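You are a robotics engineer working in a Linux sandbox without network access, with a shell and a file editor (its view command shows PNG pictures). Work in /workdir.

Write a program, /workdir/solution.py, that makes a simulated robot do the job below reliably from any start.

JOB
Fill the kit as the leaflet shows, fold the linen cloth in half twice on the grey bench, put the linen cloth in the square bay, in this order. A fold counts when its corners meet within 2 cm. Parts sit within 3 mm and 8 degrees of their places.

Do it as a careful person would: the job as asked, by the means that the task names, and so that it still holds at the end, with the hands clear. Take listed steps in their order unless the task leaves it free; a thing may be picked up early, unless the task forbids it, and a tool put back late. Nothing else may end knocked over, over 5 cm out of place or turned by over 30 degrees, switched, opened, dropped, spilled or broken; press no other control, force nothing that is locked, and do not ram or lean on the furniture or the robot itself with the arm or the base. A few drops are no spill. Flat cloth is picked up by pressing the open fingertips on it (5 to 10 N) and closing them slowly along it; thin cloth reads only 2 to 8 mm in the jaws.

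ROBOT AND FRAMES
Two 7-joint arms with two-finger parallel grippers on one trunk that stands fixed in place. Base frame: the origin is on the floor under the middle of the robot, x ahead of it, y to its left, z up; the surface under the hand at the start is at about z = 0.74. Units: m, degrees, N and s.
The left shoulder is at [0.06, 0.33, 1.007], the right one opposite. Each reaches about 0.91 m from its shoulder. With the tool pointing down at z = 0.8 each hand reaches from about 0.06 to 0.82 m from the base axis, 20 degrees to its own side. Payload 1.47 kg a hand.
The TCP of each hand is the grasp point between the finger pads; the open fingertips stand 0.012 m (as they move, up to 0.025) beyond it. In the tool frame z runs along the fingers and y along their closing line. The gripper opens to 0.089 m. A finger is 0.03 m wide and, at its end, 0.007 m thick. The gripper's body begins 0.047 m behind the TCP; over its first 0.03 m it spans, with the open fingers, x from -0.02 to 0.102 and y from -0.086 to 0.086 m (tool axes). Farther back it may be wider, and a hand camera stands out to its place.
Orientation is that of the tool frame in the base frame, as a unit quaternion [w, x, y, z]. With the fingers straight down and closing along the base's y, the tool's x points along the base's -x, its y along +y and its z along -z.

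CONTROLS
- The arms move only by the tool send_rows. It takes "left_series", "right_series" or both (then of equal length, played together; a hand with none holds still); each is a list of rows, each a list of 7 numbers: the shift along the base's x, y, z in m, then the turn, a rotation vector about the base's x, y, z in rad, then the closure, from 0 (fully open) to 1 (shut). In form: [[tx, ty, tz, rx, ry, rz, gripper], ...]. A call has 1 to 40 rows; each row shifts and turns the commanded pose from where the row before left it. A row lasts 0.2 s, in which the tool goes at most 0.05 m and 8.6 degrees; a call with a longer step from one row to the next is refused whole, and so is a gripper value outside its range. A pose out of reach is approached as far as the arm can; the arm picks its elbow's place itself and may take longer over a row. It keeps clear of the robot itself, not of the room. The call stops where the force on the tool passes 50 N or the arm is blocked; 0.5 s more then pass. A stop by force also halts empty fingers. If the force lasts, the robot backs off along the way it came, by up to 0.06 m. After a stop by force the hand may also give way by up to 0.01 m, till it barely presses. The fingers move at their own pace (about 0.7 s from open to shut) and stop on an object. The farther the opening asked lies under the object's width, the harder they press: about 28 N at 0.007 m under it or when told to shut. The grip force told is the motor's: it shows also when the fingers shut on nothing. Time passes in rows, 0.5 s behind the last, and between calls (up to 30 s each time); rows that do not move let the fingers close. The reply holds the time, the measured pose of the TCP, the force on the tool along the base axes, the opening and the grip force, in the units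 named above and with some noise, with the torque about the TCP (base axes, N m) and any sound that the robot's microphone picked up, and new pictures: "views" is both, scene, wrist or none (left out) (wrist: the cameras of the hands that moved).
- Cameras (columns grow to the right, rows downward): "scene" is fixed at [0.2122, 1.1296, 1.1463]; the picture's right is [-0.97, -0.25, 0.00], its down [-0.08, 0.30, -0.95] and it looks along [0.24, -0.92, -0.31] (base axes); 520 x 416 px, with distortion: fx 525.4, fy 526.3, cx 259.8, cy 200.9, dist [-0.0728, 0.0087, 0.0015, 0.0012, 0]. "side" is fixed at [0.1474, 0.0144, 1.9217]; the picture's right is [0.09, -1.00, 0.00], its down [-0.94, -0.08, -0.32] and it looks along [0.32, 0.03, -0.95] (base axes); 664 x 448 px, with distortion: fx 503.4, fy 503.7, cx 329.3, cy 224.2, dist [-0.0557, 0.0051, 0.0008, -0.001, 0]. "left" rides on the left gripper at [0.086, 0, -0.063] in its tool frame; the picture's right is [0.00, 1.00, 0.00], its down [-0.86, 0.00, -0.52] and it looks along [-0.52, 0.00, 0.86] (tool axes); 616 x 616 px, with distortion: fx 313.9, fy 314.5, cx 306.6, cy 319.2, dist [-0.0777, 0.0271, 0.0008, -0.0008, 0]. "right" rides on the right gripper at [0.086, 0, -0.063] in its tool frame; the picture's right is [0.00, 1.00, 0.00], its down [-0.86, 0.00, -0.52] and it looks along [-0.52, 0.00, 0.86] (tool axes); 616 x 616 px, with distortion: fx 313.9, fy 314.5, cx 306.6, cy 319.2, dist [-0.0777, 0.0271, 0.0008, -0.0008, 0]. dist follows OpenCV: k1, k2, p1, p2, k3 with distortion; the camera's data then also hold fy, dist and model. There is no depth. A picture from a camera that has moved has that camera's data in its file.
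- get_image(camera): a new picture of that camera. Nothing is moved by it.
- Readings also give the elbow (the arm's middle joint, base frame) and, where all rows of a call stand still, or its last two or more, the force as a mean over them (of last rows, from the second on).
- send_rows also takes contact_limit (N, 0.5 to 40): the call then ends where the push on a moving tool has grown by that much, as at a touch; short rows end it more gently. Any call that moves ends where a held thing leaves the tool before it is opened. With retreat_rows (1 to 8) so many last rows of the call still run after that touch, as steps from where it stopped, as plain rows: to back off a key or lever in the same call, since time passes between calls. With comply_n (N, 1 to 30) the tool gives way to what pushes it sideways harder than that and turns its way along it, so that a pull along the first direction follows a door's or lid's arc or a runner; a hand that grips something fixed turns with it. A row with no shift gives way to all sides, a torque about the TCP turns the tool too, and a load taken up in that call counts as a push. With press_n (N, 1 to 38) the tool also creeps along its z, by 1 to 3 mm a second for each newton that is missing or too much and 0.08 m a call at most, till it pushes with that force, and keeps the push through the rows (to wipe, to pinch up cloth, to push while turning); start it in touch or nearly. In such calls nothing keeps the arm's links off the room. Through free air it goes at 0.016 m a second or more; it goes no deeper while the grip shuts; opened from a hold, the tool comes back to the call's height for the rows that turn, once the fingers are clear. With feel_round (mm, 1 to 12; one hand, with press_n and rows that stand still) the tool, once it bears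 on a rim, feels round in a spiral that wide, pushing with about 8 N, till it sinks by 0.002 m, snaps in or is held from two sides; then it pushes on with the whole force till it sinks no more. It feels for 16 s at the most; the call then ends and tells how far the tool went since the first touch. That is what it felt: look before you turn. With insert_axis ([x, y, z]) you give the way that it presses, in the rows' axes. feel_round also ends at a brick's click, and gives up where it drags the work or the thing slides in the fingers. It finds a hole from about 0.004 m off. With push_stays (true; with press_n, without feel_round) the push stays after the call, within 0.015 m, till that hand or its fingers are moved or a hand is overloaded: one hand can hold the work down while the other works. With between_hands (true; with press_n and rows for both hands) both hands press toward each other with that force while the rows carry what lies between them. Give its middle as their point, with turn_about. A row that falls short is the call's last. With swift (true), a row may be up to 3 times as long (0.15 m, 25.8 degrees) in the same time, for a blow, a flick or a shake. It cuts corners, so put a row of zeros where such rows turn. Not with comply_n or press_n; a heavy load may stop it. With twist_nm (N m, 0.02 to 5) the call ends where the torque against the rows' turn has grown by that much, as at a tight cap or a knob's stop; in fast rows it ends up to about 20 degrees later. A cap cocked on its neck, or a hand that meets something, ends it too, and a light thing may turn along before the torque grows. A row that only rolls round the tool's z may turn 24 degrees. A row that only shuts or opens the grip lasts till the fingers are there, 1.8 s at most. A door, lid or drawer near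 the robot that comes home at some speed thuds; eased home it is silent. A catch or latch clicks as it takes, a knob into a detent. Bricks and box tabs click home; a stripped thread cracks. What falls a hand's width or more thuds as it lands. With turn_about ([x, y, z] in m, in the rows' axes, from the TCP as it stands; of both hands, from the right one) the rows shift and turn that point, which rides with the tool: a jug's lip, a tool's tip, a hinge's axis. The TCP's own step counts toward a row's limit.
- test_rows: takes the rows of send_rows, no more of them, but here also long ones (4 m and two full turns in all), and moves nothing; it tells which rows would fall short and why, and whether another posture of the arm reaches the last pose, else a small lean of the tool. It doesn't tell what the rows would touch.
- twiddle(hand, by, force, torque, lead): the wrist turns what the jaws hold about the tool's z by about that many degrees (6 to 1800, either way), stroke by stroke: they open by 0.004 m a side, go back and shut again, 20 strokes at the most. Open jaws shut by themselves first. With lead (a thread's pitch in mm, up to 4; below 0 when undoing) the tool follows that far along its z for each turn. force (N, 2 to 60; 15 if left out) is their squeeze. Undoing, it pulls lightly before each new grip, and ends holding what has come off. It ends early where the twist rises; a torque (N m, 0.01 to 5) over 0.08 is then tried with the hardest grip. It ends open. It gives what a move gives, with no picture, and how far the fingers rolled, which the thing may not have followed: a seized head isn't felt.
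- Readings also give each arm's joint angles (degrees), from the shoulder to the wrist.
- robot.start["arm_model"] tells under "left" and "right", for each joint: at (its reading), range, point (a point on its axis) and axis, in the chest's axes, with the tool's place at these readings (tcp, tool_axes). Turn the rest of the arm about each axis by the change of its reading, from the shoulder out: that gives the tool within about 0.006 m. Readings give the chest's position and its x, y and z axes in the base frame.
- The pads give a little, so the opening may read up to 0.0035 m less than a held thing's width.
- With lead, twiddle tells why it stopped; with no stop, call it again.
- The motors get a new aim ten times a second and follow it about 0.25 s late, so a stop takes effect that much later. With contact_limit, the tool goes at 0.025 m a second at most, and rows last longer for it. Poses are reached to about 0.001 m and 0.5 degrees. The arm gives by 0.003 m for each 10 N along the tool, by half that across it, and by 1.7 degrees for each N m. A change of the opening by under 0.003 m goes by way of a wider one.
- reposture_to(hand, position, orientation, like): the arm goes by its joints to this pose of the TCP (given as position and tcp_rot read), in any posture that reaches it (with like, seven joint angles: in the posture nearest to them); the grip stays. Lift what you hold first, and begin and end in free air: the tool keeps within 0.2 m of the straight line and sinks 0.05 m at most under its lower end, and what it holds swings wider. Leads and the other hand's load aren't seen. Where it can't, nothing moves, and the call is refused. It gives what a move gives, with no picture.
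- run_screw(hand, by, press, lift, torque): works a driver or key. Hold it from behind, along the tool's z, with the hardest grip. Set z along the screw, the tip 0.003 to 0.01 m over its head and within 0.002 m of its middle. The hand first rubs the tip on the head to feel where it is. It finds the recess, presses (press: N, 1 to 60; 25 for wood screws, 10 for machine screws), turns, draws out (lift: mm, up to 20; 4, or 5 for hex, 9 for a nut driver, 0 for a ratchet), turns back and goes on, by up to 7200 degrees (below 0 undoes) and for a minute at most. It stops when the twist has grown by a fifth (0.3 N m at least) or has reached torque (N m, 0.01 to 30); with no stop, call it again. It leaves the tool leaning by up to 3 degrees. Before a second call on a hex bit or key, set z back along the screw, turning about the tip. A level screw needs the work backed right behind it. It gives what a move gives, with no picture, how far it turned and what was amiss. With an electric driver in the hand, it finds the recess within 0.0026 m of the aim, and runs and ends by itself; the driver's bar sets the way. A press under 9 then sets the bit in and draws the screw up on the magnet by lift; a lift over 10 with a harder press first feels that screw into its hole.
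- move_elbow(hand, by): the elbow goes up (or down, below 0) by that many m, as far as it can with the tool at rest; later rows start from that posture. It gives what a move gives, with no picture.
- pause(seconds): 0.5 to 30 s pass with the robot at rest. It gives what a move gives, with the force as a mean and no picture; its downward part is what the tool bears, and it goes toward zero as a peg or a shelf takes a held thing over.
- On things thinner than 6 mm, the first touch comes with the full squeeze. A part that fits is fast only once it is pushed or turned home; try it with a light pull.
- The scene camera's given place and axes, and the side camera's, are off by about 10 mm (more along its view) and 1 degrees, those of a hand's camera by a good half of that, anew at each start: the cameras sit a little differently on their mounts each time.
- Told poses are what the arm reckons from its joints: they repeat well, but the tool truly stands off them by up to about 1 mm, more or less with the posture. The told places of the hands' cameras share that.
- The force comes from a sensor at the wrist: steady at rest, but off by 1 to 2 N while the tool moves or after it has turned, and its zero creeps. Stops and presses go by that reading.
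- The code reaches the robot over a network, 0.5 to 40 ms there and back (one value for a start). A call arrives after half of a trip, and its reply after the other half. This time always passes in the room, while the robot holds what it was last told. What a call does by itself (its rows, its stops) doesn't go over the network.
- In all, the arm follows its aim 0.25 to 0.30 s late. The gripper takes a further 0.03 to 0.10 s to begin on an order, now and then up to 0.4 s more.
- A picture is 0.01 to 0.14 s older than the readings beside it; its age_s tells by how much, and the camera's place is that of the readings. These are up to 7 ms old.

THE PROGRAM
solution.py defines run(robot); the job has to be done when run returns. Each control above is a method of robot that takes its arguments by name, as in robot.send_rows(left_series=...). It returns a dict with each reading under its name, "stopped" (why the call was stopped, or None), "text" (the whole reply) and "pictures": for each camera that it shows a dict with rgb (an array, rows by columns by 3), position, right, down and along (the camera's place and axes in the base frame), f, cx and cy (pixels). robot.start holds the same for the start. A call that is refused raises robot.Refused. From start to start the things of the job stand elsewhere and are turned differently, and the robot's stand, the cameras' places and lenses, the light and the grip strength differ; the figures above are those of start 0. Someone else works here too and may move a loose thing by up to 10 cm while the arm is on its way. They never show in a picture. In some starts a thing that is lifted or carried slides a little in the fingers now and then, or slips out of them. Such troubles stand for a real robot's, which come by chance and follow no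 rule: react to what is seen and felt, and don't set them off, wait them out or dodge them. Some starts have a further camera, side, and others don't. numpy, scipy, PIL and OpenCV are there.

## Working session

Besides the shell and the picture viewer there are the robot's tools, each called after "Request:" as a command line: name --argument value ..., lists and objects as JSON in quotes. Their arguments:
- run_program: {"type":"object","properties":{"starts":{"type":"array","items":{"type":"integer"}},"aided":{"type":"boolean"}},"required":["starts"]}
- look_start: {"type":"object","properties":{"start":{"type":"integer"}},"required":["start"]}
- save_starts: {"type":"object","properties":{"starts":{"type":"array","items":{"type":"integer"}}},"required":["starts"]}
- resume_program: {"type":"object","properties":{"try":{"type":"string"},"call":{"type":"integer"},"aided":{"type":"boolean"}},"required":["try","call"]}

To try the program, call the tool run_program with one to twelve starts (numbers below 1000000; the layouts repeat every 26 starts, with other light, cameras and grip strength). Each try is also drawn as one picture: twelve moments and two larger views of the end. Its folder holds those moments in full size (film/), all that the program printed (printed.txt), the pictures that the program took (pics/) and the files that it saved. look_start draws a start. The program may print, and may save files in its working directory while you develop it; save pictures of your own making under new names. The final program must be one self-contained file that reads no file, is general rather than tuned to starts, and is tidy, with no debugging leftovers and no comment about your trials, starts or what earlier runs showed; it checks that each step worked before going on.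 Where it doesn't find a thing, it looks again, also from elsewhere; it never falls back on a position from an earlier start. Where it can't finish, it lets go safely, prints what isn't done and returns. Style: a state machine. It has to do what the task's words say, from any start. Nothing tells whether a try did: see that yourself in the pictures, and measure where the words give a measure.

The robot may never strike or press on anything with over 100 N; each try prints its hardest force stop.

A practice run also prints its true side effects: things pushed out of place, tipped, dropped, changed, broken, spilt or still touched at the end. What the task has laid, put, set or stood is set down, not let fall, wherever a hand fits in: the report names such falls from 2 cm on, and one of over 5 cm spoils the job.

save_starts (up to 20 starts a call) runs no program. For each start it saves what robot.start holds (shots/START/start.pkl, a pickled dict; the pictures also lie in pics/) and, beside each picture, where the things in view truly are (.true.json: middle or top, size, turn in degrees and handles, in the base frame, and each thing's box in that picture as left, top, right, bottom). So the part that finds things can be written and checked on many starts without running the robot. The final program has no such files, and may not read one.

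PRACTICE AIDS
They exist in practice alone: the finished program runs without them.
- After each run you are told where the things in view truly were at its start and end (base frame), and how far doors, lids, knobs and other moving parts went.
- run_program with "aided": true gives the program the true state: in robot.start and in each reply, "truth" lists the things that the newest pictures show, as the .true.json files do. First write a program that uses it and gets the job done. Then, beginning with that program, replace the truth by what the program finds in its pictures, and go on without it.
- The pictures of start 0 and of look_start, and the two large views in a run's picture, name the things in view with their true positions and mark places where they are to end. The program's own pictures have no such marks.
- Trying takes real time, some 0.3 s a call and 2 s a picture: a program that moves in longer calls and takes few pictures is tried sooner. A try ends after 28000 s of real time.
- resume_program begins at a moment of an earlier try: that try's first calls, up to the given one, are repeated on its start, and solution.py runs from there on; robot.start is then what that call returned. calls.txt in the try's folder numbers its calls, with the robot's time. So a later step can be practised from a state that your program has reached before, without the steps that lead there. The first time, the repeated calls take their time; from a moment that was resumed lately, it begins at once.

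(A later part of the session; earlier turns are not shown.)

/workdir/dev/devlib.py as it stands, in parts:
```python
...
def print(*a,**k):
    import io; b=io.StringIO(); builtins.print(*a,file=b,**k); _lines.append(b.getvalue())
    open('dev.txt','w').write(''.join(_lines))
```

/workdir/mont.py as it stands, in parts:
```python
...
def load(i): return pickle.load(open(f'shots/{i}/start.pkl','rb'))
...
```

```bash
cd /workdir && cat src/f_plan.py src/g_filler.py
```

```text
# --------------------------------------------------------------------------
# Planning grips and routes
# --------------------------------------------------------------------------

APPROACH = 0.07
BERTH = 0.012
RELEASE_GAP = 0.008
PEDESTAL_RADIUS = 0.075


@dataclass
class Grip:
    """How a part sits in the fingers: its middle and its axis in the tool frame."""
    part: Part
    middle: np.ndarray
    axis: np.ndarray

    @classmethod
    def of(cls, placement, position, frame):
        return cls(placement.part, (placement.middle - position) @ frame, placement.axis @ frame)

    def held(self, position, frame):
        return Placement(self.part, position + frame @ self.middle, frame @ self.axis)

    def tool_pose(self, placement, closing):
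        """The pose of the tool that holds a placement, with the fingers closing along a direction."""
        def basis(side, axis):
            side = unit(side - (side @ axis) * axis)
            return np.column_stack([np.cross(side, axis), side, axis])

        frame = basis(closing, placement.axis) @ basis(vec(0, 1, 0), self.axis).T
        return placement.middle - frame @ self.middle, frame


def grip_seen(grip, view):
    """The grip as the hand's camera shows it; the part may have slid or tipped in the fingers."""
    position, frame = view.tool_position, view.tool_frame
    expected = grip.held(position, frame)
    slides = np.array([(x, 0, z) for x in np.arange(-9, 10, 1.5) for z in np.arange(-6, 16, 1.5)]) / 1000.0
    axes = np.array([turn(frame[:, 1], angle) @ expected.axis for angle in range(-30, 31, 6)])
    middles, axes = np.broadcast_arrays((expected.middle + slides @ frame.T)[:, None], axes)
    scores = pose_scores(grip.part, middles, axes, [view], 3.0)
    best = np.unravel_index(scores.argmax(), scores.shape)
    fits = [refine(guess, [view], frame.T[[0, 2]], frame[:, 1])
            for guess in (expected, Placement(grip.part, middles[best], axes[best]))]
    fit = fits[1] if fits[1].score > fits[0].score + 0.03 else fits[0]
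    return Grip.of(fit, position, frame), fit.score


def possible_grips(part):
    """Grips with what speaks against each, the best first."""
    shape, grips = part.shape, []
    for (rank, (height, depth)), cant, aside in itertools.product(
            enumerate(shape.holds), (0, 15, -15, 30, -30, 45, -45, 58, -58), (0.0, 0.008, -0.008)):
        if cant or not aside:
            axis = vec(np.sin(np.radians(cant)), 0.0, -np.cos(np.radians(cant)))
            point = vec(aside, 0.0, tip_beyond(2 * shape.radius) - depth / 1000.0)
            middle = point + (shape.height / 2 - height / 1000.0) * axis
            grips.append((abs(cant) / 15.0 + 0.4 * rank + 60.0 * abs(aside), Grip(part, middle, axis)))
    return sorted(grips, key=lambda grip: grip[0])


class Scene:
    """What stands on the bench, as far as it is known, and how to get past it."""

    def __init__(self, rig, kit):
        self.kit, self.placements = kit, {}
        sheet = [kit.at(np.interp(z, (BOARD_Z, LEAFLET_TOP), LEAFLET_X) + back, y, z)
                 for y in np.linspace(*LEAFLET_Y, 22) for z in np.linspace(BOARD_Z, LEAFLET_TOP, 18)
                 for back in (-0.005, 0.015)]
        pedestals = [vec(hand.shoulder[:2], z) + PEDESTAL_RADIUS * circle(16)
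                     for hand in (rig.left, rig.right) for z in np.arange(0.75, 1.08, 0.025)]
        wall = [kit.at(x, BENCH_END - 0.005, z) for x in np.arange(-0.3, 0.5, 0.025) for z in np.arange(0.75, 1.4, 0.025)]
        self.fixtures = np.vstack([sheet, *pedestals, wall])

    def obstacles(self, without=None):
        return np.vstack([self.fixtures, *(p.skin() for p in self.placements.values() if p.part != without)])

    def gaps(self, position, frame, opening, obstacles):
        """The gripper's distance from the obstacles' points, and from the ground."""
        boxes = gripper_boxes(opening)
        local = (obstacles - position) @ frame
        local = local[np.all(abs(local - (0.02, 0.0, -0.1)) < (0.12, 0.13, 0.17), 1)][:, None]
        outside = norm(np.maximum(np.maximum(boxes[:, 0] - local, local - boxes[:, 1]), 0.0))
        points = gripper_points(position, frame, opening)
        return outside.min(initial=0.03), np.min(points[:, 2] - self.kit.surface(points, 0.002))

    def best_approach(self, hand, grip, placement, openings, shunned=()):
        """Cost, tool pose and opening of the best way to stand with a grip at a placement."""
        level = unit(np.cross(UP, placement.axis)) if placement.tilt > 5.0 else heading(0.0)
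        obstacles, best = self.obstacles(without=placement.part), (np.inf, None, None, None)
        for spin in range(0, 360, 180 if placement.tilt > 70.0 else 15):
            position, frame = grip.tool_pose(placement, turn(placement.axis, spin) @ level)
            reach = min(hand.reach_margin(position + lift * UP, frame) for lift in (0.0, APPROACH))
            roll, lean = abs(hand.roll(position, frame)), angle_between(frame[:, 2], -UP)
            if reach < 0.003 or roll > 150.0 or lean > 62.0:
                continue
            effort = (roll / 150.0) ** 4 + 0.3 * roll / 150.0 + 2.0 * ramp(reach, 0.04, 0.0) + lean / 60.0
            effort += sum(3.0 for other in shunned if norm(to_rotvec(frame @ other.T)) < 0.6)
            for narrower, opening in enumerate(openings):
                if effort < best[0]:
                    gaps = np.array([self.gaps(position + lift * UP, frame, opening, obstacles)
                                     for lift in (0.0, 0.015, 0.03)]).min(0)
                    cost = effort + 0.6 * narrower + 4.0 * ramp(gaps[0], 0.012, 0.0) ** 2
                    if gaps[0] > 0.001 and gaps[1] > 0.001 and cost < best[0]:
                        best = cost, position, frame, opening
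        return best

    def plan_move(self, hand, source, targets, shunned):
        """The grip, the tool's pose and opening at the source, and the target of the best move.

        Targets come with what speaks against each."""
        width, best = 2 * source.part.shape.radius, (np.inf,)
        for drawback, grip in possible_grips(source.part):
            if drawback > best[0] - 0.5:
                break
            cost, *pick = self.best_approach(hand, grip, source, (width + 0.018, width + 0.009), shunned)
            for objection, target in targets:
                if drawback + cost + objection < best[0]:
                    total = drawback + cost + objection + self.best_approach(hand, grip, target, [width + RELEASE_GAP])[0]
                    best = min(best, (total, grip, *pick, target), key=lambda plan: plan[0])
        if best[0] == np.inf:
            raise Trouble(f"no way to grip the {source.part.name}")
        return best[1:]

    def is_free(self, hand, position, frame, opening, obstacles, grip=None):
        """Whether a pose is in reach, and the hand with what it holds well clear of everything."""
        if hand.reach_margin(position, frame) < 0.0 or min(self.gaps(position, frame, opening, obstacles)) < BERTH:
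            return False
        if grip is None:
            return True
        points = grip.held(position, frame).skin()[::3]
        near = obstacles[norm(obstacles - position) < 0.12]
        return min(np.min(points[:, 2] - self.kit.surface(points, 0.01)),
                   norm(near[:, None] - points).min(initial=1.0)) > BERTH

    def route(self, hand, goal, grip=None):
        """Waypoints that lead up, across and down to the goal, as low as is safe."""
        obstacles = self.obstacles(without=grip and grip.part)
        halfway = (hand.position + goal.position) / 2
        detour = halfway + 0.12 * heading(bearing(halfway - hand.shoulder))
        for lift, vias in itertools.product(np.arange(0.0, 0.2, 0.015), ([], [detour])):
            z = max(hand.position[2], goal.position[2]) + lift
            ways = [Way(vec(hand.position[:2], z)), Way(), *(Way(vec(via[:2], z), step=0.03) for via in vias),
                    Way(vec(goal.position[:2], z), goal.frame, goal.closure, step=0.03), Way()]
            legs = hand.legs(ways)
            if all(self.is_free(hand, position, frame, hand.opening if grip else FULL_OPENING * (1.0 - row[6]),
                                obstacles, grip) for row, position, frame in hand.rows(legs)[legs[0][2]:]):
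                return [*ways, goal]
        raise Trouble("no free route")

    def viewpoints(self, hand, target, distance, count, without=None):
        """Free poses from which the camera sees a place along well different lines."""
        obstacles, others, options = self.obstacles(), self.obstacles(without), []
        ends = self.placements[without].axis * (1, 1, 0) if without and without.shape is BEAKER else np.zeros(3)
        for yaw, slant, farther in itertools.product(range(0, 360, 20), (31, 18, 44), (0.0, 0.035, 0.07)):
            way = viewpoint(target, distance + farther, yaw, slant)
            if hand.can_take(way.position, way.frame, 0.02) and self.is_free(hand, way.position, way.frame, FULL_OPENING, obstacles):
                sight = unit(way.position + way.frame @ CAMERA_PLACE - target)
                ahead = others[(others - target) @ sight > 0.01] - target
                hidden = ramp(norm(np.cross(ahead, sight)).min(initial=1.0), 0.03, 0.0)
                cost = abs(slant - 31) / 26 + farther / 0.07 + (hand.roll(way.position, way.frame) / 130) ** 2 + 2 * hidden
                options.append((cost - 5.0 * abs(sight @ ends), sight, way))
        if not options:
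            raise Trouble("no free place to look from")
        chosen = []
        for _ in range(count):
            chosen.append(min(options, key=lambda option: option[0] + sum(
                5.0 * ramp(angle_between(option[1], other[1]), 45.0, 0.0) for other in chosen)))
        ways = sorted((way for _, _, way in chosen), key=lambda way: hand.roll(way.position, way.frame))
        return ways if hand.roll(hand.position, hand.frame) < np.mean([hand.roll(w.position, w.frame) for w in ways]) else ways[::-1]


# --------------------------------------------------------------------------
# Filling the kit
# --------------------------------------------------------------------------

SEARCH_AREAS = ((0.02, 0.33), (0.07, 0.42), (-0.04, 0.36), (0.0, 0.1), (0.02, 0.25), (0.0, -0.05))


def standing(part, foot):
    return Placement(part, foot + UP * part.shape.height / 2, UP)


class Filler:
    """The steps by which one hand brings a part into its pocket."""

    def __init__(self, hand, scene):
        self.hand, self.scene, self.kit = hand, scene, scene.kit
        self.grip, self.target, self.shunned = None, None, []
        self.seated, self.lost_at = set(), None
        self.areas = itertools.cycle(SEARCH_AREAS)

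    def seat(self, part):
        return standing(part, self.kit.at(*part.pocket, SEAT_Z))

    def parking(self, part):
        """A free place in the bay, where a part can stand to be gripped anew."""
        others = self.scene.obstacles(without=part)
        feet = [self.kit.at(*(vec(BAY_MIDDLE) + shift), FLOOR_Z) for shift in itertools.product((0, -0.04, 0.04), repeat=2)]
        return standing(part, max(feet, key=lambda foot: min(0.07, norm(others - foot).min())))

    def lose(self, part, place):
        self.scene.placements.pop(part, None)
        self.lost_at = place

    def go(self, goal):
        self.hand.move(*self.scene.route(self.hand, goal, self.grip))

    def look_from(self, ways):
        views = []
        for way in ways:
            way.closure = 0.0
            self.go(way)
            views.append(self.hand.look())
        return views

    def survey(self):
        """Look over an area from three sides and note where the missing parts are."""
        around = self.kit.at(*next(self.areas), BOARD_Z) if self.lost_at is None else vec(self.lost_at[:2], BOARD_Z)
        self.lost_at, known = None, self.scene.placements
        views = self.look_from(self.scene.viewpoints(self.hand, around, 0.33, 3))
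        for least in (SURE_SCORE, SEEN_SCORE):
            for part in LEAFLET:
                placement = None if part in known else find_part(part, views, self.kit, around, 0.24, known.values())
                if placement and placement.score > least:
                    known[part] = placement

    def check_seat(self, part, views):
        """Measure a part that should sit in its pocket, and note whether it does."""
        seat = self.seat(part)
        freedom = (np.eye(3), np.eye(3)) if len(views) > 1 else (np.eye(3)[:2], [])
        seen = right_way_round(refine(replace(seat, part=part.sunk), views, *freedom), views)
        self.seated.discard(part)
        if seen.score > STILL_THERE_SCORE and norm(seen.middle - seat.middle) < 0.004 and seen.tilt < 7.0:
            self.seated.add(part)
            self.scene.placements[part] = seat
        return part in self.seated

    def inspect(self, part):
        """Measure a part from close by; it is forgotten if it is no longer there."""
        known = self.scene.placements
        views = self.look_from(self.scene.viewpoints(self.hand, known[part].middle, 0.17, 2, part))
        place = known.pop(part).middle
        if not self.check_seat(part, views):
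            placement = find_part(part, views, self.kit, place, 0.05, known.values())
            if placement is None:
                self.lose(part, place)
                raise Trouble(f"the {part.name} is not where it was")
            known[part] = placement

    def check_neighbours(self, view, part):
        """Raise if a loose part that is in plain view no longer shows at its place."""
        for other in list(self.scene.placements.values()):
            rest = [p for p in self.scene.placements.values() if p is not other]
            sight = unit(view.place - other.middle)
            covered = any((p.middle - other.middle) @ sight > 0 and
                          norm(np.cross(p.skin() - other.middle, sight)).min() < 0.02 for p in rest)
            in_view = outline(other.part.shape, other.middle, other.axis, view)[2].mean() > 0.85
            if other.part != part and in_view and not covered and other.part not in self.seated:
                if refine(other, [view], np.eye(3)[:2], [], (6, 4, 3)).score < 0.7 * STILL_THERE_SCORE:
                    self.lose(other.part, other.middle)
                    raise Trouble(f"the {other.part.name} has moved")

    def pick(self, part):
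        hand, source, width = self.hand, self.scene.placements[part], 2 * part.shape.radius
        targets = [(0.0, self.seat(part))]
        if norm(source.middle - self.parking(part).middle) > 0.03 or source.tilt > 8.0:
            targets.append((4.0, self.parking(part)))
        grip, position, frame, opening, self.target = self.scene.plan_move(hand, source, targets, self.shunned)
        self.go(Way(position + APPROACH * UP, frame, closure_for(opening + 0.02)))
        view = hand.look()
        seen = refine(source, [view], np.eye(3)[:2], [], (6, 4, 3, 2))
        if seen.score < STILL_THERE_SCORE or norm(seen.middle - source.middle) > 0.004:
            self.shunned.append(frame)
            raise Trouble(f"the {part.name} has moved")
        self.check_neighbours(view, part)
        self.shunned.append(frame)
        position = position + seen.middle - source.middle
        hand.move(Way(position + APPROACH * UP, closure=closure_for(opening), rows=2))
        if hand.move(Way(position, step=0.01), contact_limit=6.0):
            raise Trouble(f"the fingers met something beside the {part.name}")
        hand.move(Way(closure=closure_for(width - 0.003), rows=3), Way(closure=1.0))
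        if not width - 0.006 < hand.opening < width + 0.003:
            hand.move(Way(closure=closure_for(opening), rows=3))
            raise Trouble(f"the fingers missed the {part.name}")
        self.grip, self.shunned = grip, []
        del self.scene.placements[part]
        hand.move(Way(position + 0.01 * UP, rows=2), Way(position + 0.04 * UP, rows=2))
        self.check_hold()

    def holds(self):
        return self.grip is not None and self.hand.opening > 0.5 * self.grip.part.shape.radius

    def check_hold(self):
        if not self.holds():
            raise Trouble(f"the {self.grip.part.name} slipped out")

    def hover(self):
        """Carry the held part over its target and measure both; gives the pose in which it sits there."""
        hand, part = self.hand, self.grip.part
        opening = [2 * part.shape.radius + RELEASE_GAP]
        for _ in range(4):
            _, position, frame, _ = self.scene.best_approach(hand, self.grip, self.target, opening)
            if position is None:
                raise Trouble(f"the {part.name} sits too badly in the fingers")
            self.go(Way(position + (APPROACH - 0.005) * UP, frame))
            self.check_hold()
            view, believed = hand.look(), self.grip
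            self.grip = grip_seen(believed, view)
            if norm(self.grip.middle - believed.middle) < 0.003 and angle_between(self.grip.axis, believed.axis) < 4.0:
                break
        hidden = [self.grip.held(view.tool_position, view.tool_frame), *self.scene.placements.values()]
        shift = pocket_shift(view, [p for p in LEAFLET if p not in self.seated], self.kit, [p.skin() for p in hidden])
        position, frame = self.grip.tool_pose(self.target, frame[:, 1])
        return position + shift, frame

    def put(self):
        """Set the held part down at its target; on a pocket's rim it feels round for the way in."""
        def is_down():
            return hand.position[2] < position[2] + 0.005

        hand, part = self.hand, self.grip.part
        into_pocket = np.allclose(self.target.middle, self.seat(part).middle)
        position, frame = self.hover()
        hand.move(Way(vec(position[:2], hand.position[2]), frame), Way(position + 0.02 * UP, step=0.015), Way())
        touched = hand.move(Way(position - 0.01 * UP, step=0.0025), contact_limit=4.0)
        for feeling in ({}, {"feel_round": 4.0}):
            if into_pocket and not is_down():
                hand.move(Way(rows=6), press_n=8.0, insert_axis=[0.0, 0.0, -1.0], **feeling)
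        self.check_hold()
        if not touched or (into_pocket and not is_down()):
            raise Trouble(f"the {part.name} did not come down to its place")
        self.let_go()
        if into_pocket and not self.check_seat(part, [hand.look()]):
            raise Trouble(f"the {part.name} does not show in its pocket")

    def let_go(self):
        hand, part = self.hand, self.grip.part
        hand.move(Way(closure=closure_for(2 * part.shape.radius + RELEASE_GAP)), Way(rows=2))
        self.scene.placements[part], self.grip = self.target, None
        hand.move(Way(hand.position + 0.02 * UP, step=0.01), Way(hand.position + APPROACH * UP, step=0.025),
                  Way(closure=0.2, rows=2))

    def rise(self):
        """Lift the hand straight out of whatever it is in."""
        if self.hand.position[2] < RIM_Z + 0.11:
            self.hand.move(Way(self.hand.position + 0.05 * UP, step=0.015))

    def check_kit(self):
        views = self.look_from(self.scene.viewpoints(self.hand, self.kit.at(0.0, 0.09, RIM_Z), 0.24, 3))
        return all([self.check_seat(part, views) for part in LEAFLET])
```

```bash
cd /workdir && for f in dev/devlib.py dev/arm.py dev/cl1.py dev/g0.py dev/h0.py dev/g6.py dev/j0.py dev/j2.py dev/k2.py off.py; do echo "#### $f"; cat $f; done
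```

```text
#### dev/devlib.py
# ---- development helpers ----
import pickle, time
np.set_printoptions(precision=4, suppress=True, linewidth=200)
TRUTH = {}
_note = Rig.note
def _note2(self, reply):
    for t in reply.get('truth') or []: TRUTH[t['name']] = t
    o = [l for l in reply['text'].split('\n') if not l.startswith(('left_', 'right_', 'chest', 't:', 'taken')) and 'joints allow' not in l and 'as much as was asked' not in l and 'stops so far' not in l and 'it sank and' not in l]
    if o: print('  !', reply.get('t'), o)
    return _note(self, reply)
Rig.note = _note2
LOG = []
_vinit = View.__init__
def _vinit2(self, picture, hand):
    _vinit(self, picture, hand)
    st = hand.rig.state
    if getattr(hand.rig, 'logging', True):
        pic = {k: v for k, v in picture.items() if k != 'rgb'}
        pic['png'] = cv2.imencode('.png', self.rgb)[1]
        LOG.append(dict(pic=pic, side=hand.side, tag=TAG[0], err=hand.mount_error.copy(), truth={t['name']: t for t in st.get('truth') or []},
                        state={k: v for k, v in st.items() if k not in ('pictures', 'truth', 'text')}))
View.__init__ = _vinit2
TAG = ['']
def dump():
    pickle.dump(LOG, open('log.pkl', 'wb'))
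def devrig(robot):
    rig = Rig(robot); rig.note(robot.start); return rig
def tr(name): return np.array(TRUTH[name]['centre'])
def own(tag=None, rig=None):
    c = TRUTH['linen cloth']
    if tag: print(tag, c['own_corners'], c['lies_open'], c['top_z'])
    return np.array(c['own_corners'])
def joints(h): print('  J', h.side, h.rig.state['t'], h.reading('joint angles'), 'elbow', h.reading('elbow'), 'err', np.round(h.measured()[0] - h.position, 4))
import builtins
_lines=[]
def print(*a,**k):
    import io; b=io.StringIO(); builtins.print(*a,file=b,**k); _lines.append(b.getvalue())
    open('dev.txt','w').write(''.join(_lines))
#### dev/arm.py

ARM_MODEL={'left': {'at': [-29.89, -16.84, -23.67, 116.17, -6.77, 79.41, 128.59], 'range': [[-175.0, 175.0], [-116.0, 118.0], [-175.0, 175.0], [-3.0, 181.0], [-175.0, 175.0], [-95.0, 178.0], [-175.0, 175.0]], 'point': [[0.06, 0.33, 0.0], [0.06, 0.33, 0.0], [-0.0136, 0.2877, 0.2804], [0.0158, 0.3289, 0.2944], [0.2275, 0.6088, 0.307], [0.2275, 0.6088, 0.307], [0.275, 0.6681, 0.21]], 'axis': [[0.0, 0.0, -1.0], [-0.4983, 0.867, 0.0], [0.2512, 0.1444, -0.9571], [-0.7895, 0.6026, -0.1163], [-0.6133, -0.7681, 0.184], [-0.7815, 0.6239, -0.0004], [-0.0002, 0.0004, 1.0]], 'slides': [False, False, False, False, False, False, False], 'tcp': [0.275, 0.6681, 0.0602], 'tool_axes': [[-1.0, 0.0002, -0.0002], [0.0002, 1.0, -0.0004], [0.0002, -0.0004, -1.0]]}, 'right': {'at': [27.88, 4.05, 8.96, 101.31, -0.65, 74.67, -142.99], 'range': [[-175.0, 175.0], [-116.0, 118.0], [-175.0, 175.0], [-3.0, 181.0], [-175.0, 175.0], [-95.0, 178.0], [-175.0, 175.0]], 'point': [[0.06, -0.33, 0.0], [0.06, -0.33, 0.0], [0.0783, -0.3203, 0.2923], [0.1202, -0.2889, 0.2886], [0.401, -0.0785, 0.2729], [0.401, -0.0785, 0.2729], [0.4617, -0.0328, 0.1759]], 'axis': [[0.0, 0.0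, 1.0], [-0.4676, 0.8839, 0.0], [0.0625, 0.0331, 0.9975], [-0.5992, 0.8005, 0.011], [0.7704, 0.5803, -0.2641], [-0.6016, 0.7988, 0.0001], [0.0001, 0.0003, -1.0]], 'slides': [False, False, False, False, False, False, False], 'tcp': [0.4617, -0.0328, 0.0261], 'tool_axes': [[-1.0, 0.0004, -0.0001], [0.0003, 1.0, 0.0003], [0.0001, 0.0003, -1.0]]}}
#### dev/cl1.py

def crig(robot):
    if 'arm_model' not in robot.start: robot.start['arm_model']=ARM_MODEL
    rig=devrig(robot); np.set_printoptions(precision=3); return rig
def tipway(p,frame,closure=None,**k): return Way(vec(p)-TIP_BEYOND_TCP*frame[:,2],frame,closure,**k)
def tip(h): return h.position+TIP_BEYOND_TCP*h.frame[:,2]
def above(p,frame,opening,h,z=BENCH_Z):
    """lowest corner of the fingertip over p"""
    low=0.015*frame[:,0]*(-np.sign(frame[2,0]) if abs(frame[2,0])>0.1 else 0)
    return Way(vec(p[:2],z+h)-low-tip_beyond(opening)*frame[:,2],frame,closure_for(opening))
def squeeze(h,n=7,rows=10):
    h.move(Way(rows=3),Way(closure=1.0,rows=rows),press_n=n,insert_axis=[0,0,-1])
    print('  pinch',h.side,round(h.rig.state['t']),'tip',tip(h),'open',round(h.opening*1000,1),h.force)
def gaps(tag):
    C=own(); c=TRUTH['linen cloth']; print(tag,C.round(3).tolist(),c['lies_open'],c['top_z'],'gaps',[f'{i}{j}:{norm(C[i]-C[j])*1000:.0f}' for i in range(4) for j in range(i+1,4)]); return C
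def toplook(rig,c,d=0.30,tag=''):
    TAG[0]=tag; w=viewpoint(vec(c[:2],BENCH_Z),d,-180,18); w.closure=0; rig.right.move(Way(vec(rig.right.position[:2],max(rig.right.position[2],0.85))),w); return rig.right.look()
#### dev/g0.py
def rcal(rig):
    hand=rig.right; TAG[0]='rcal'
    hand.travel(Way(vec(0.45,0.05,LOOK_Z),tool_frame(-150,15)))
    views=[hand.look()]
    score,kit,_=match_pockets(views[0],LEAFLET,(0.45,0.1),0.3); print('score',score,kit)
    for y,yaw in ((0.09,-50),(0.09,-130),(0.09,-210)):
        hand.move(hand.within_reach(viewpoint(kit.at(0.0,y,RIM_Z),0.25,yaw,25.0))); views.append(hand.look())
    kit,hand.mount_error=calibrate(views,kit.at(0.0,0.09,0.0)); hand.colour_cast=colour_cast(views,kit)
    print('kit',(kit.middle-tr('class kit')[:2])*1000,kit.yaw,hand.mount_error*1000,hand.colour_cast)
    return kit
def short(tag):
    C=own(); c=TRUTH['linen cloth']; print(tag,c['lies_open'],c['top_z'],'z',(C[:,2]*1000-741).round().astype(int).tolist(),' '.join(f'{i}{j}:{norm(C[i]-C[j])*1000:.0f}' for i in range(4) for j in range(i+1,4))); return C
def _hanging(self,pinches):
    t=TAG[0]; TAG[0]='hang'
    for p in pinches: p.hand.look()
    C=short('  hang')
    for p in pinches: i=norm(C-p.nip).argmin(); print('   ',p.hand.side,i,((C[i]-p.nip)@p.hand.frame*1000).round(),p.hand.opening*1000,p.hand.reading('gripper_force'))
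    TAG[0]=t
Folder.hanging=_hanging
_take=Folder.take
def _take2(self,p):
    _take(self,p); print('  take',p.hand.side,round(self.rig.state['t']),((p.nip-p.point)*1000).round(1),round(p.hand.opening*1000,1),p.hand.reading('gripper_force'),p.hand.force[2])
Folder.take=_take2
def flook(F,tag,**k):
    TAG[0]=tag; cl=F.look(**k); C=short(tag)
    f=lambda k:f"{'S' if k.striped else 'p'}{k.score:.2f}/{(k.tip[2]-BENCH_Z)*1000:.0f}/c{norm(C-k.tip).argmin()}:{norm(C-k.tip).min()*1000:.0f}"
    print('   area',round(cl.map.area/CLOTH_SIDE**2,3),[f(k) for k in cl.corners[:5]]); return cl
def setup(robot):
    rig=crig(robot); kit=rcal(rig); F=Folder(rig,Scene(rig,kit)); print('CAL',repr((kit.middle.round(5).tolist(),round(float(kit.yaw),3),rig.right.mount_error.round(5).tolist())))
    return rig,F
def guarded(f):
    def run(robot):
        try: f(robot)
        except Trouble as e: print('TROUBLE',e)
        except Exception:
            import traceback; print(traceback.format_exc()[-900:])
        finally: dump()
    return run
def resumed(robot):
    rig=crig(robot); m,y,e=CAL; rig.right.mount_error=vec(e); F=Folder(rig,Scene(rig,Kit(vec(m),y))); F.last_seen=own().mean(0)*(1,1,0)+BENCH_Z*UP
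    for h in (rig.left,rig.right):
        if h.opening<0.012: h.closure=closure_for(HOLD_OPENING)
    return rig,F
def peek(rig,tag):
    TAG[0]=tag; rig.right.look(); return short(tag)
#### dev/h0.py
def pplan(p,kit):
    d=lambda s:tuple(s.attitude.tolist()); c=p.course
    return 'none' if c is None else f"cost {p.cost:.1f} back {bearing(c.back):.0f} n{len(c.path)} end {kit.from_base(c.path[-2])[:2].round(2)} {[(d(a),d(b)) for a,b in zip(p.takes,p.carries)]}"
def _take3(self,p,st):
    _take(self,p,st); h=p.hand; print('  take',h.side,round(self.rig.state['t']),((h.position+nip_offset(h.frame)-p.point)*1000).round(1),round(h.opening*1000,1),h.reading('gripper_force'))
Folder.take=_take3
_lay=Folder.lay
def _lay2(self,p): print('  plan',pplan(p,self.kit)); _lay(self,p)
Folder.lay=_lay2
def flook(F,tag,corners=False,**k):
    TAG[0]=tag; cl=F.look(**k); C=short(tag); b=cl.map.box(F.back)
    f=lambda k:f"{'S' if k.striped else 'p'}{k.score:.2f}/{(k.tip[2]-BENCH_Z)*1000:.0f}/c{norm(C-k.tip).argmin()}:{norm(C-k.tip).min()*1000:.0f}"
    print('   area',round(cl.map.area/CLOTH_SIDE**2,3),f'box {b.depth*1000:.0f}x{b.width*1000:.0f}',[round(cl.map.gap(b.at(i,j))*1000) for i in (1,-1) for j in (1,-1)],[f(k) for k in cl.corners[:4]] if corners else ''); return cl
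def setup(robot):
    rig=crig(robot); kit=rcal(rig); F=Folder(rig,Scene(rig,kit)); print('CAL',repr((kit.middle.round(5).tolist(),round(float(kit.yaw),3),rig.right.mount_error.round(5).tolist())))
    return rig,F
def sideview(rig,p,tag,yaw=None,d=0.3):
    TAG[0]=tag; L=rig.left
    if not hasattr(rig,'sv'):
        w=L.within_reach(viewpoint(vec(p),d,yaw or -230,62)); L.travel(w); rig.sv=1
    L.look()
def truebox(F):
    C=own(); m=np.array(TRUTH['linen cloth']['centre']); F.back=unit((C.mean(0)-m)*(1,1,0)); F.last_seen=m*(1,1,0)+BENCH_Z*UP
#### dev/g6.py
@guarded
def run(robot):
    rig,F=setup(robot); cl=flook(F,'start',True)
    rig.left.travel(Way(vec(0.36, 0.2, LOOK_Z), tool_frame(-200.0)))
    a,b=sorted([k for k in cl.corners if k.striped][:2],key=lambda k:norm(k.tip-rig.left.shoulder))
    F.lay(F.plan_opening(a,b,(0,0))); cl=flook(F,'laid',True)
    F.lay(F.plan_first_fold(cl)); cl=flook(F,'fold1',distance=0.27)
    F.lay(F.plan_second_fold(cl)); cl=flook(F,'fold2',distance=0.22)
#### dev/j0.py
def diag(tag):
    C=own(); print(tag,'02 %.0f 13 %.0f'%(norm(C[0]-C[2])*1000,norm(C[1]-C[3])*1000),'sides',[round(norm(C[i]-C[(i+1)%4])*1000) for i in range(4)],'z',(C[:,2]*1000-741).round().tolist(),C[:,:2].round(3).tolist())
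@guarded
def run(robot):
    rig,F=resumed(robot); L,R=rig.left,rig.right; F.back=heading(180); cl=flook(F,'laid'); diag('before'); C=own()
    a,b=sorted([C[1],C[3]],key=lambda p:norm(p-L.shoulder)); d=unit((a-b)*(1,1,0))
    ends={}
    for h,p,s in ((R,b,-1),(L,a,1)):
        p=vec((p-s*0.05*d)[:2],BENCH_Z); pin=Pinch(h,p,bearing(d)+90,0.004,0,60.0)
        st=min(F.stances(pin,(p,p+HOVER*UP,p+s*0.02*d),pin.ridge,[np.eye(3)]*3),key=lambda s:s.cost+abs(s.attitude[2])/10); print(st.attitude)
        F.approach(pin,st); h.move(st.way(0,0.004,step=0.015)); ends[h]=s*d
    rig.together({h:[Way(rows=8),Way(h.position+0.02*e,step=0.003),Way(rows=3)] for h,e in ends.items()},press_n=6,insert_axis=[0,0,-1])
    TAG[0]='mid'; R.look(); diag('pulled'); print(L.force,R.force)
    rig.together({h:[Way(h.position+0.08*UP,step=0.02)] for h in ends}); F.withdraw_left()
    cl=flook(F,'laid2'); diag('after')
    F.lay(F.plan_first_fold(cl)); cl=flook(F,'fold1',distance=0.27); box=cl.map.box(F.back); along('fold1',box.across,box.middle)
#### dev/j2.py
def nway(p,fr0,back,tilt,**k):
    f=turn(np.cross(back,UP),tilt)@fr0; return Way(vec(p)-nip_offset(f),f,**k)
def grab(F,M,ridge,op,snap_,sweep=np.zeros(3),force=10,tilt=0.0,back=None):
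    R=F.rig.right; fr0=min([tool_frame(ridge+s) for s in (0,180)],key=lambda f:abs(R.roll(M,f))); fr=fr0 if not tilt else turn(np.cross(back,UP),tilt)@fr0
    pos=lambda p,h,o=0.0: p+h*UP-nip_offset(fr)+(TIP_BEYOND_TCP-tip_beyond(o))*fr[:,2]*(o>0)
    A=M+sweep
    R.move(Way(vec(R.position[:2],max(R.position[2],0.83))),Way(pos(A,0.07),fr,closure_for(op)),Way(pos(A,0.007,op),step=0.015))
    R.move(Way(rows=8),Way(R.position-sweep*(1-snap_/op),closure=closure_for(max(snap_,HOLD_OPENING)),rows=int((op-snap_)/0.003)),Way(rows=2),Way(closure=1.0),Way(rows=3),press_n=force,insert_axis=[0,0,-1])
    print('  grab',round(R.opening*1000,1),'z',round((R.position+nip_offset(fr))[2]*1000-740,1)); TAG[0]='mid'; R.look(); short('  held'); return fr0
def drag(F,fr0,back,end,pts,tilt,z):
    R=F.rig.right; W=lambda d,h,t,**k: nway(vec(end[:2],z)+d*back+h*UP,fr0,back,t,**k)
    for i,(d,h,t) in enumerate(pts):
        R.move(W(d,h,t,step=0.015),Way(rows=3 if i==0 else 1))
        if i==0: R.look(); short('  hang')
    w=W(0,0.013,tilt,step=0.01); R.move(w); R.look(); short(f'  down {R.opening*1000:.1f}')
    R.move(Way(closure=closure_for(0.02),rows=4),Way(rows=2),Way(w.position-0.06*w.frame[:,2],step=0.008),Way(w.position-0.06*w.frame[:,2]+0.05*UP))
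def fold2y(F,cl,op=0.088,sn=0.03,shift=0.0):
    R=F.rig.right; box=cl.map.box(F.back); along('flat',box.across,box.middle)
    fr0=grab(F,box.middle+shift*box.back,bearing(box.back),op,sn); R.move(Way(R.position+0.08*UP,step=0.015))
    back=-heading(F.kit.yaw+90); fr0=min([tool_frame(F.kit.yaw+s) for s in (0,180)],key=lambda f:norm(to_rotvec(f@fr0.T)))
    end=F.kit.at(0,-0.30,BENCH_Z); L=0.10; run=0.21
    drag(F,fr0,back,end,[(run+0.02,L+0.07,35),(run,L+0.02,35),(run*0.75,L*0.8,35),(run*0.5,L*0.57,35),(run*0.25,L*0.33,35)],35,BENCH_Z)
    F.back=back; F.last_seen=end+0.03*back; return final(F)
def stow(F,cl,op=0.045,gap=0.008,tilt=0.0,side=0.0):
    R=F.rig.right; box=cl.map.box(F.back); E=box.at(-1,side); N=E+(op-gap)*box.back
    fr0=grab(F,N,bearing(box.across),op,0.0,-op/2*box.back,8,tilt,box.back)
    back=-heading(F.kit.yaw+90); fr0=min([tool_frame(F.kit.yaw+s) for s in (0,180)],key=lambda f:norm(to_rotvec(f@fr0.T)))
    end=F.kit.at(0,-0.045,FLOOR_Z); D=(N-end)@back
    drag(F,fr0,back,end,[(D-0.04,0.06,30),(D-0.10,0.075,30),(0.10,0.07,30),(0.03,0.035,30)],30,FLOOR_Z)
    TAG[0]='bay'; F.last_seen=F.kit.at(0,-0.083,FLOOR_Z)
    for yaw in (-110,-180,-250): R.move(R.within_reach(viewpoint(F.last_seen,0.25,yaw,15,12))); R.look()
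    short('bay'); print(F.kit.from_base(own()).round(3).tolist(),F.kit.from_base(np.array(TRUTH['linen cloth']['corners'])).round(3).tolist())
def tbox():
    C=own(); m=np.array(TRUTH['linen cloth']['centre']); u=unit((C[2]+C[3]-C[0]-C[1])*(1,1,0)); b=np.cross(UP,u); b*=np.sign(b@(C.mean(0)-m))
    return Box(vec((C.mean(0)-0.065*b)[:2],BENCH_Z),b,0.14,0.28)
def hangtest(F,op,sn,force,shift=0.0,**k):
    R=F.rig.right; box=tbox(); C=own(); u=unit(C[2]-C[1]); print('test',op,sn,force,shift,k,'c0-c1 %.0f c3-c2 %.0f'%((C[1]-C[0])@u*1000,(C[3]-C[2])@u*1000))
    fr=grab(F,box.middle+shift*box.back,bearing(box.back),op,sn,force=force,**k)
    R.move(Way(R.position+0.08*UP,step=0.015),Way(R.position+0.17*UP,step=0.02),Way(rows=4)); R.look(); C=own(); n=R.position+nip_offset(fr)
    print('  hang',((n-C)[:,2]*1000).round(),'depth',((C-n)@box.back*1000).round(),'side',((C-n)@u*1000).round(),round(R.opening*1000,1))
#### dev/k2.py

def truepl(p):
    t=TRUTH[p.name]; return np.array(t['centre']),t['tilt']
def grip_seen(grip,view):
    c,t=truepl(grip.part); tg=(c-view.tool_position)@view.tool_frame
    print('   inhand true-prior',(tg-grip.middle)*1000,t,'open',round(view.opening*1000,1)); LOG[-1]['grip']=(grip.part.name,grip.middle,grip.axis); return grip
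_ps=pocket_shift
def pocket_shift(*a):
    s=_ps(*a); print('   shift',s*1000); return s
_cs=Filler.check_seat
def check_seat(self,part,views):
    r=_cs(self,part,views)
    if len(views)!=2:
        seat=self.seat(part); seen=refine(replace(seat,part=part.sunk),views,*((np.eye(3), np.eye(3)) if len(views) > 1 else (np.eye(3)[:2], [])))
        print('   seat',part.name[:4],r,round(seen.score,2),(seen.middle-seat.middle)*1000,round(seen.tilt),'true',(tr(part.name)-seat.middle)*1000,TRUTH[part.name]['tilt'])
    return r
Filler.check_seat=check_seat
def spy(job):
    for st in State:
        n=st.name.lower()
        if hasattr(job,n):
            def wrapf(f,n):
                def g():
                    TAG[0]=n+' '+(job.part.name if job.part else '')
                    if n not in('next_part','put_part'): print(round(job.rig.state['t']),TAG[0])
                    r=f()
                    if n in('search_parts',): print('   ',' '.join(f'{k.name[:4]} {p.score:.2f}/{p.tilt:.0f}/{norm(p.middle-tr(k.name))*1000:.0f}' for k,p in job.filler.scene.placements.items() if k.name in TRUTH and k not in job.filler.seated))
                    if n=='inspect_part': p=job.filler.scene.placements[job.part]; print('   ',round(p.score,2),(p.middle-tr(job.part.name))*1000,round(p.tilt),TRUTH[job.part.name]['tilt'])
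                    if n=='find_kit': print('   kit',(job.kit.middle-tr('class kit')[:2])*1000,job.kit.yaw,job.rig.left.mount_error*1000)
                    return r
                return g
            setattr(job,n,wrapf(getattr(job,n),n))
def run(robot):
    np.set_printoptions(precision=1)
    job=Job(robot); job.rig.note(robot.start); spy(job)
    try: job.run()
    except Exception:
        import traceback; print(traceback.format_exc())
    finally: dump()
#### off.py
# offline helpers: load library and logged views
import pickle,glob,cv2,numpy as np,types,sys
src=''.join(open(f).read() for f in sorted(glob.glob('/workdir/src/*.py')))
open('/tmp/libcat.py','w').write(src)
sys.path.insert(0,'/tmp'); sys.dont_write_bytecode=True
from libcat import *
np.set_printoptions(precision=4,suppress=True,linewidth=200)
class FakeRig(Rig):
    def __init__(s,state):
        s.state=state; s.left,s.right=Hand(s,'left'),Hand(s,'right')
def views(path,tags=None,side=None):
    if not path.endswith('.pkl'): path=f'/workdir/runs/{path}/log.pkl'
    out=[]
    for l in pickle.load(open(path,'rb')):
        if tags and l['tag'] not in tags: continue
        if side and l['side']!=side: continue
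        rig=FakeRig(l['state']); h=getattr(rig,l['side']); h.mount_error=l['err']
        pic=dict(l['pic']); pic['rgb']=cv2.imdecode(pic['png'],1)
        v=View(pic,h); v.truth=l['truth']; v.tag=l['tag']; v.rig=rig; out.append(v)
    return out
def save(name,ims,cols=3,w=None):
    ims=[np.ascontiguousarray(i) for i in ims]
    if w: ims=[cv2.resize(i,(w,int(i.shape[0]*w/i.shape[1])),interpolation=cv2.INTER_AREA if w<i.shape[1] else cv2.INTER_CUBIC) for i in ims]
    H=max(i.shape[0] for i in ims); W=max(i.shape[1] for i in ims)
    ims=[np.pad(i if i.ndim==3 else np.dstack([i]*3),((0,H-i.shape[0]),(0,W-i.shape[1]),(0,0))) for i in ims]
    while len(ims)%cols: ims.append(ims[0]*0)
    cv2.imwrite(f'/workdir/v/{name}.png',np.vstack([np.hstack(ims[i:i+cols]) for i in range(0,len(ims),cols)])[:,:,::-1])
import os
def calibrated(run,tags=None):
    """left views of a survey run with calibration applied"""
    f=f'/workdir/runs/{run}/cal.pkl'
    V=views(run,side='left')
    if os.path.exists(f): mid,yaw,err=pickle.load(open(f,'rb')); kit=Kit(mid,yaw)
    else:
        W=[v for v in V if v.tag in('over','lkit')]; K=np.array(W[1].truth['class kit']['centre'])
        kit,err=calibrate(W,K+[0,0.09,0]); pickle.dump((kit.middle,kit.yaw,err),open(f,'wb'))
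    T={}
    for v in V: v.calibrate(err); T.update(v.truth)
    cast=colour_cast([v for v in V if v.tag=='lkit'],kit)
    for v in V: v.hand.colour_cast=cast
    return [v for v in V if not tags or v.tag in tags],kit,T

def draw(v,pls,scale=1,im=None):
    if im is None: im=cv2.resize(v.rgb,None,fx=scale,fy=scale,interpolation=cv2.INTER_CUBIC)
    for p in pls:
        if p is None: continue
        pts,_,sh=outline(p.part.shape,p.middle,p.axis,v)
        for q in v.project(pts[sh]): cv2.circle(im,tuple(((q+0.5)*scale-0.5).round().astype(int)),1 if scale>1 else 0,(0,255,0),-1)
    return im

def logged(run):
    """views of a Job run with calibration and cast as the program had them, and the kit"""
    V=views(run); K=None
    W=[v for v in V if v.tag.startswith('find_kit') and v.hand.side=='left']
    f=f'/workdir/runs/{run}/cal.pkl'
    if os.path.exists(f): mid,yaw,err=pickle.load(open(f,'rb')); kit=Kit(mid,yaw)
    else:
        kit,err=calibrate(W[-5:],np.array(W[-1].truth['class kit']['centre'])+[0,0.09,0]); pickle.dump((kit.middle,kit.yaw,err),open(f,'wb'))
    for v in W: v.calibrate(err)
    cast=colour_cast(W[-5:],kit); T={}
    for v in V:
        if v.hand.side=='left': v.hand.colour_cast=cast
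        T.update(v.truth); v.all=dict(T)
    return V,kit
def P(n): return [q for q in LEAFLET if q.name.startswith(n)][0]
def closeup(v,pl,half=0.06,size=480,dots=True):
    c=v.project(pl.middle); r=half*v.focal[0]/((pl.middle-v.place)@v.axes[:,2]); k=size/(2*r)
    M=np.array([[k,0,size/2-k*c[0]],[0,k,size/2-k*c[1]]]); im=cv2.warpAffine(v.rgb,M,(size,size),flags=cv2.INTER_CUBIC)
    if dots:
        pts,out,sh=outline(pl.part.shape,pl.middle,pl.axis,v)
        f=edge_fit(pl.part,*(v.sample(v.tones,pts+w*out) for w in(-1.5,1.5)))
        for q,ff in zip(v.project(pts[sh]),f[sh]): cv2.circle(im,tuple((M@[*q,1]).round().astype(int)),2,(int(255*(1-ff)),int(255*ff),0),-1)
    return im

def top(v,c,half=0.16,cell=0.001,z=0.741,marks=True):
    s=-np.arange(-half,half,cell); g=level_grid(c[0]+s,c[1]+s,z); im=v.sample(v.rgb,g).copy()
    if marks and 'linen cloth' in v.truth:
        for i,q in enumerate(v.truth['linen cloth']['own_corners']):
            r=v.on_level(v.project(np.array(q)),z); p=(int(round((c[1]+half-r[1])/cell)),int(round((c[0]+half-r[0])/cell)))
            cv2.circle(im,p,2,(255,0,0),-1); cv2.putText(im,str(i),(p[0]+5,p[1]),0,0.45,(255,255,0),1)
    return im

def kit_of(run):
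    for v in views(run):
        if 'class kit' in v.truth: return Kit(np.array(v.truth['class kit']['centre'][:2]),0.0)
def drawmap(cl,v,half=0.16,cell=0.0008,text='',least=0.15):
    m=cl.map; c=m.middle; im=top(v,c,half,cell); f=lambda r:(int(round((c[1]+half-r[1])/cell)),int(round((c[0]+half-r[0])/cell)))
    for q in m.outline[::3]: cv2.circle(im,f(q),0,(0,255,0),-1)
    for k in cl.corners:
        if k.score>least:
            col=(0,255,255) if k.striped else (255,0,255)
            for e in k.edges: cv2.line(im,f(k.tip),f(k.tip+0.015*e),col,1)
            cv2.putText(im,f'{k.score*100:.0f}/{(k.tip[2]-BENCH_Z)*1000:.0f}',f(k.tip-0.014*k.inward+[-0.004,0.02,0]),0,0.45,col,1)
    cv2.putText(im,text,(5,20),0,0.6,(255,255,0),2)
    return im
def pplan(p,kit):
    d=lambda s:tuple(s.attitude.tolist())
    c=p.course
    return 'none' if c is None else f"cost {p.cost:.1f} back {bearing(c.back):.0f} n{len(c.path)} c{c.cost:.1f} end {kit.from_base(c.path[-2])[:2].round(2)} {[(d(a),d(b)) for a,b in zip(p.takes,p.carries)]}"
```

```bash
cd /workdir && cat dev/i0.py | head -60; echo; cat runs/059_start0/dev.txt; tail -40 runs/059_start0/calls.txt | cut -c1-200; ls runs/059_start0; cat shots/0/pics/*side*.true.json | python3 -c "
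import json,sys
d=json.load(sys.stdin)
for t in (d if isinstance(d,list) else d.get('things',d)):
    if isinstance(t,dict) and ('cloth' in t.get('name','') or 'bay' in t.get('name','') or 'kit' in t.get('name','')): print(t)
"
```

```text
def snap(R,tag='mid'):
    TAG[0]=tag; R.look(); C=short('  '+tag+f' {R.opening*1000:.1f}'); return C
def edge_take(R,point,out,opening,force=7,yawflip=None,rows=None):
    """point = middle between the pads; out = direction out of the cloth"""
    frs=[tool_frame(bearing(out)+s) for s in (90,-90)]
    fr=min(frs,key=lambda f:abs(R.roll(point,f))); pos=point-nip_offset(fr)
    R.move(Way(vec(R.position[:2],max(R.position[2],0.83))),Way(pos+0.06*UP,fr,closure_for(opening)),Way(pos+0.005*UP+(TIP_BEYOND_TCP-tip_beyond(opening))*fr[:,2],step=0.015))
    R.move(Way(rows=4),Way(closure=closure_for(HOLD_OPENING),rows=rows or int(opening/0.0035)),Way(rows=3),press_n=force,insert_axis=[0,0,-1])
    print('  take',round(R.opening*1000,1),R.reading('gripper_force'),'z',round((R.position+nip_offset(R.frame))[2]*1000-740,1))
    return fr
def nipway(p,fr,axis,tilt,**k):
    f=turn(axis,tilt)@fr; return Way(p-TIP_BEYOND_TCP*f[:,2],f,**k)
def mv(tag,C0,u):
    C=own(); print('   ',tag,'in',(((C-C0)@u)*1000*(-1,-1,1,1)).round(0),'top',TRUTH['linen cloth']['top_z'])
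def spied_lay(F,plan):
    rig=F.rig; R=rig.right; _t=rig.together; n=[0]
    def tg(w,**k):
        if n[0]==0: snap(R)
        r=_t(w,**k); n[0]+=1
        if n[0]<2: snap(R)
        return r
    rig.together=tg; F.lay(plan); rig.together=_t
def pleat(F,box,inset,op,lift,force=8):
    R=F.rig.right; p=box.at(-1,0)+inset*box.back
    fr=edge_take(R,p,box.across,op,force); snap(R)
    if lift: R.move(Way(R.position+lift*UP,step=0.01),Way(rows=2)); snap(R); R.move(Way(R.position-(lift-0.012)*UP*LOWER,step=0.01))
    R.move(Way(closure=closure_for(0.03),rows=3),Way(R.position+0.05*UP,step=0.02)); snap(R)
def along(tag,u,m):
    C=own(); print(f'   {tag:8s}',((C-m)@u*1000).round().astype(int).tolist(),'depth',((C-m)@np.cross(UP,u)*1000).round().astype(int).tolist(),'top',round(TRUTH['linen cloth']['top_z']*1000-740))
def fold2_pleat(F,cl,op1=0.05,lift=0.05,op2=0.05,z2=0.008,inset=0.012,shift=0.0):
    R=F.rig.right; box=cl.map.box(F.back); plan=F.plan_second_fold(cl,0.04); print('  plan',pplan(plan,F.kit)); st=plan.takes[0]; fr=st.ways[0].frame
    def S(tag): TAG[0]='mid'; R.look(); along(tag+f' {R.opening*1000:.1f}',box.across,box.middle)
    pos=lambda p,h,o=0.0: p+h*UP-nip_offset(fr)+(TIP_BEYOND_TCP-tip_beyond(o))*fr[:,2]*(o>0)
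    A=box.at(-1,0)+inset*box.back; M=box.middle+shift*box.back
    R.move(Way(vec(R.position[:2],max(R.position[2],0.83))),Way(pos(A,0.06),fr,closure_for(op1)),Way(pos(A,0.005,op1),step=0.015))
    along('flat',box.across,box.middle)
    R.move(Way(rows=4),Way(closure=closure_for(HOLD_OPENING),rows=int(op1/0.0035)),Way(rows=3),press_n=8,insert_axis=[0,0,-1]); S('edge')
    R.move(Way(pos(A,lift),step=0.01),Way(rows=2)); S('lift')
    R.move(Way(closure=closure_for(op2),rows=4),Way(pos(M,lift,op2),step=0.015),Way(pos(M,z2,op2),step=0.01)); S('over')
    R.move(Way(pos(M,z2),closure=closure_for(HOLD_OPENING),rows=10),Way(rows=4)); S('regrip')
    F.approach=F.take=lambda *a:None
    _t=F.rig.together; n=[0]
    def tg(w,**k):
        r=_t(w,**k); n[0]+=1
        if n[0]<2: snap(R)
        return r
    F.rig.together=tg; _lay(F,plan); F.rig.together=_t; del F.approach,F.take
    cl=flook(F,'fold2',distance=0.22); b=cl.map.box(F.back); along('final',b.back,b.at(-1,0)); return cl
def fold2_small(F,cl,op=0.02,lean=0,force=7,shift=0.0,asym=0.0,off=0.0,dwell=10,per=0.0035):
    """shift: toward the open edge; asym: travel of the hand toward -across while closing; off: end place toward -across"""
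    global ATTITUDES
    keep=ATTITUDES; ATTITUDES=np.array([(0,0,lean),(180,0,-lean)])
    R=F.rig.right; box=cl.map.box(F.back); plan=F.plan_second_fold(cl,op); ATTITUDES=keep
    print('  plan',op,lean,force,shift,asym,pplan(plan,F.kit)); st=plan.takes[0]; fr=st.ways[0].frame
    def S(tag): TAG[0]='mid'; R.look(); along(tag+f' {R.opening*1000:.1f}',box.across,box.middle)
    pos=lambda p,h,o=0.0: p+h*UP-nip_offset(fr)+(TIP_BEYOND_TCP-tip_beyond(o))*fr[:,2]*(o>0)
    M=box.middle+shift*box.back-off*box.across; A=M+asym*box.across
    R.move(Way(vec(R.position[:2],max(R.position[2],0.83))),Way(pos(A,0.06),fr,closure_for(op)),Way(pos(A,0.005,op),step=0.015))
    along('flat',box.across,box.middle)
    R.move(Way(rows=dwell),Way(R.position+M-A,closure=closure_for(HOLD_OPENING),rows=int(op/per)),Way(rows=3),press_n=force,insert_axis=[0,0,-1]); print("   z",round((R.position+nip_offset(fr))[2]*1000-740,1),R.force[2],R.reading("gripper_force")); S("pinch")

fold1 0.5 0.754 z [2, 1, 2, 0] 01:8 02:268 03:271 12:275 13:278 23:4
   area 0.506 box 142x280 [9, 8, 6, 10] 
   flat     [-133, -140, 135, 138] depth [65, 61, 64, 64] top 14
  grab 3.2 z 1.4
  held 0.35 0.782 z [3, 3, 2, 1] 01:3 02:201 03:208 12:202 13:209 23:7
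  hang 0.1 0.94 z [66, 72, 64, 54] 01:8 02:24 03:18 12:29 13:26 23:19
  down 3.2 0.24 0.781 z [9, 9, 0, 0] 01:4 02:14 03:13 12:11 13:16 23:19
fold2 0.26 0.761 z [8, 9, 0, 0] 01:5 02:14 03:12 12:11 13:16 23:20
   area 0.265 box 148x142 [10, 9, 3, 17] 
   final    [140, 136, 130, 148] depth [-63, -65, -67, -57] top 21
  grab 0.0 z 2.9
  held 0.24 0.765 z [8, 9, 0, 0] 01:5 02:13 03:13 12:11 13:17 23:20
  ! 288.0 ['stopped in row 4 (right hand): the held thing left the tool; the commanded pose is now the measured one']
TROUBLE stopped in row 4 (right hand): the held thing left the tool; the commanded pose is now the measured one
104 216.7 s pause
105 216.7 s get_image
106 219.3 s send_rows
107 220.4 s pause
108 220.4 s get_image
109 223.0 s send_rows
110 224.0 s pause
111 224.1 s get_image
112 226.9 s reposture_to
113 230.9 s send_rows
114 243.1 s send_rows
115 244.1 s pause
116 244.2 s get_image
117 246.0 s send_rows
118 249.8 s send_rows
119 250.8 s pause
120 250.8 s get_image
121 252.4 s send_rows
122 254.2 s send_rows
123 255.8 s send_rows
124 257.4 s send_rows
125 259.1 s send_rows
126 260.2 s pause
127 260.2 s get_image
128 264.0 s send_rows
129 265.0 s send_rows
130 266.5 s reposture_to
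131 267.6 s pause
132 267.6 s get_image
133 270.2 s send_rows
134 271.3 s pause
135 271.3 s get_image
136 273.9 s send_rows
137 274.9 s pause
138 275.0 s get_image
139 279.3 s send_rows
140 285.7 s send_rows
141 286.7 s pause
142 286.7 s get_image
143 288.0 s send_rows
calls.txt
dev.txt
film
film.png
log.pkl
pics
printed.txt
solution.py
{'name': 'linen cloth', 'centre': [0.571, -0.324, 0.76], 'corners': [[0.463, -0.361, 0.741], [0.644, -0.424, 0.741], [0.639, -0.299, 0.75], [0.494, -0.257, 0.751]], 'top_z': 0.806, 'own_corners': [[0.644, -0.424, 0.741], [0.592, -0.345, 0.741], [0.525, -0.253, 0.741], [0.463, -0.361, 0.741]], 'lies_open': 0.25, 'box': [450, 200, 517, 269]}
{'name': 'square bay', 'top': [0.512, -0.006, 0.757], 'size': [0.174, 0.174], 'yaw': -90.0}
{'name': 'class kit', 'centre': [0.512, 0.077, 0.762], 'size': [0.356, 0.236, 0.02], 'yaw': -90.0, 'tilt': 0, 'foot_top_z': [0.752, 0.772], 'box': [235, 183, 390, 291]}
{'name': 'kit board', 'centre': [0.63, 0.175, 0.75], 'size': [0.59, 0.53, 0.02], 'yaw': -90.0, 'tilt': 0, 'foot_top_z': [0.74, 0.76], 'box': [146, 90, 404, 306]}
```

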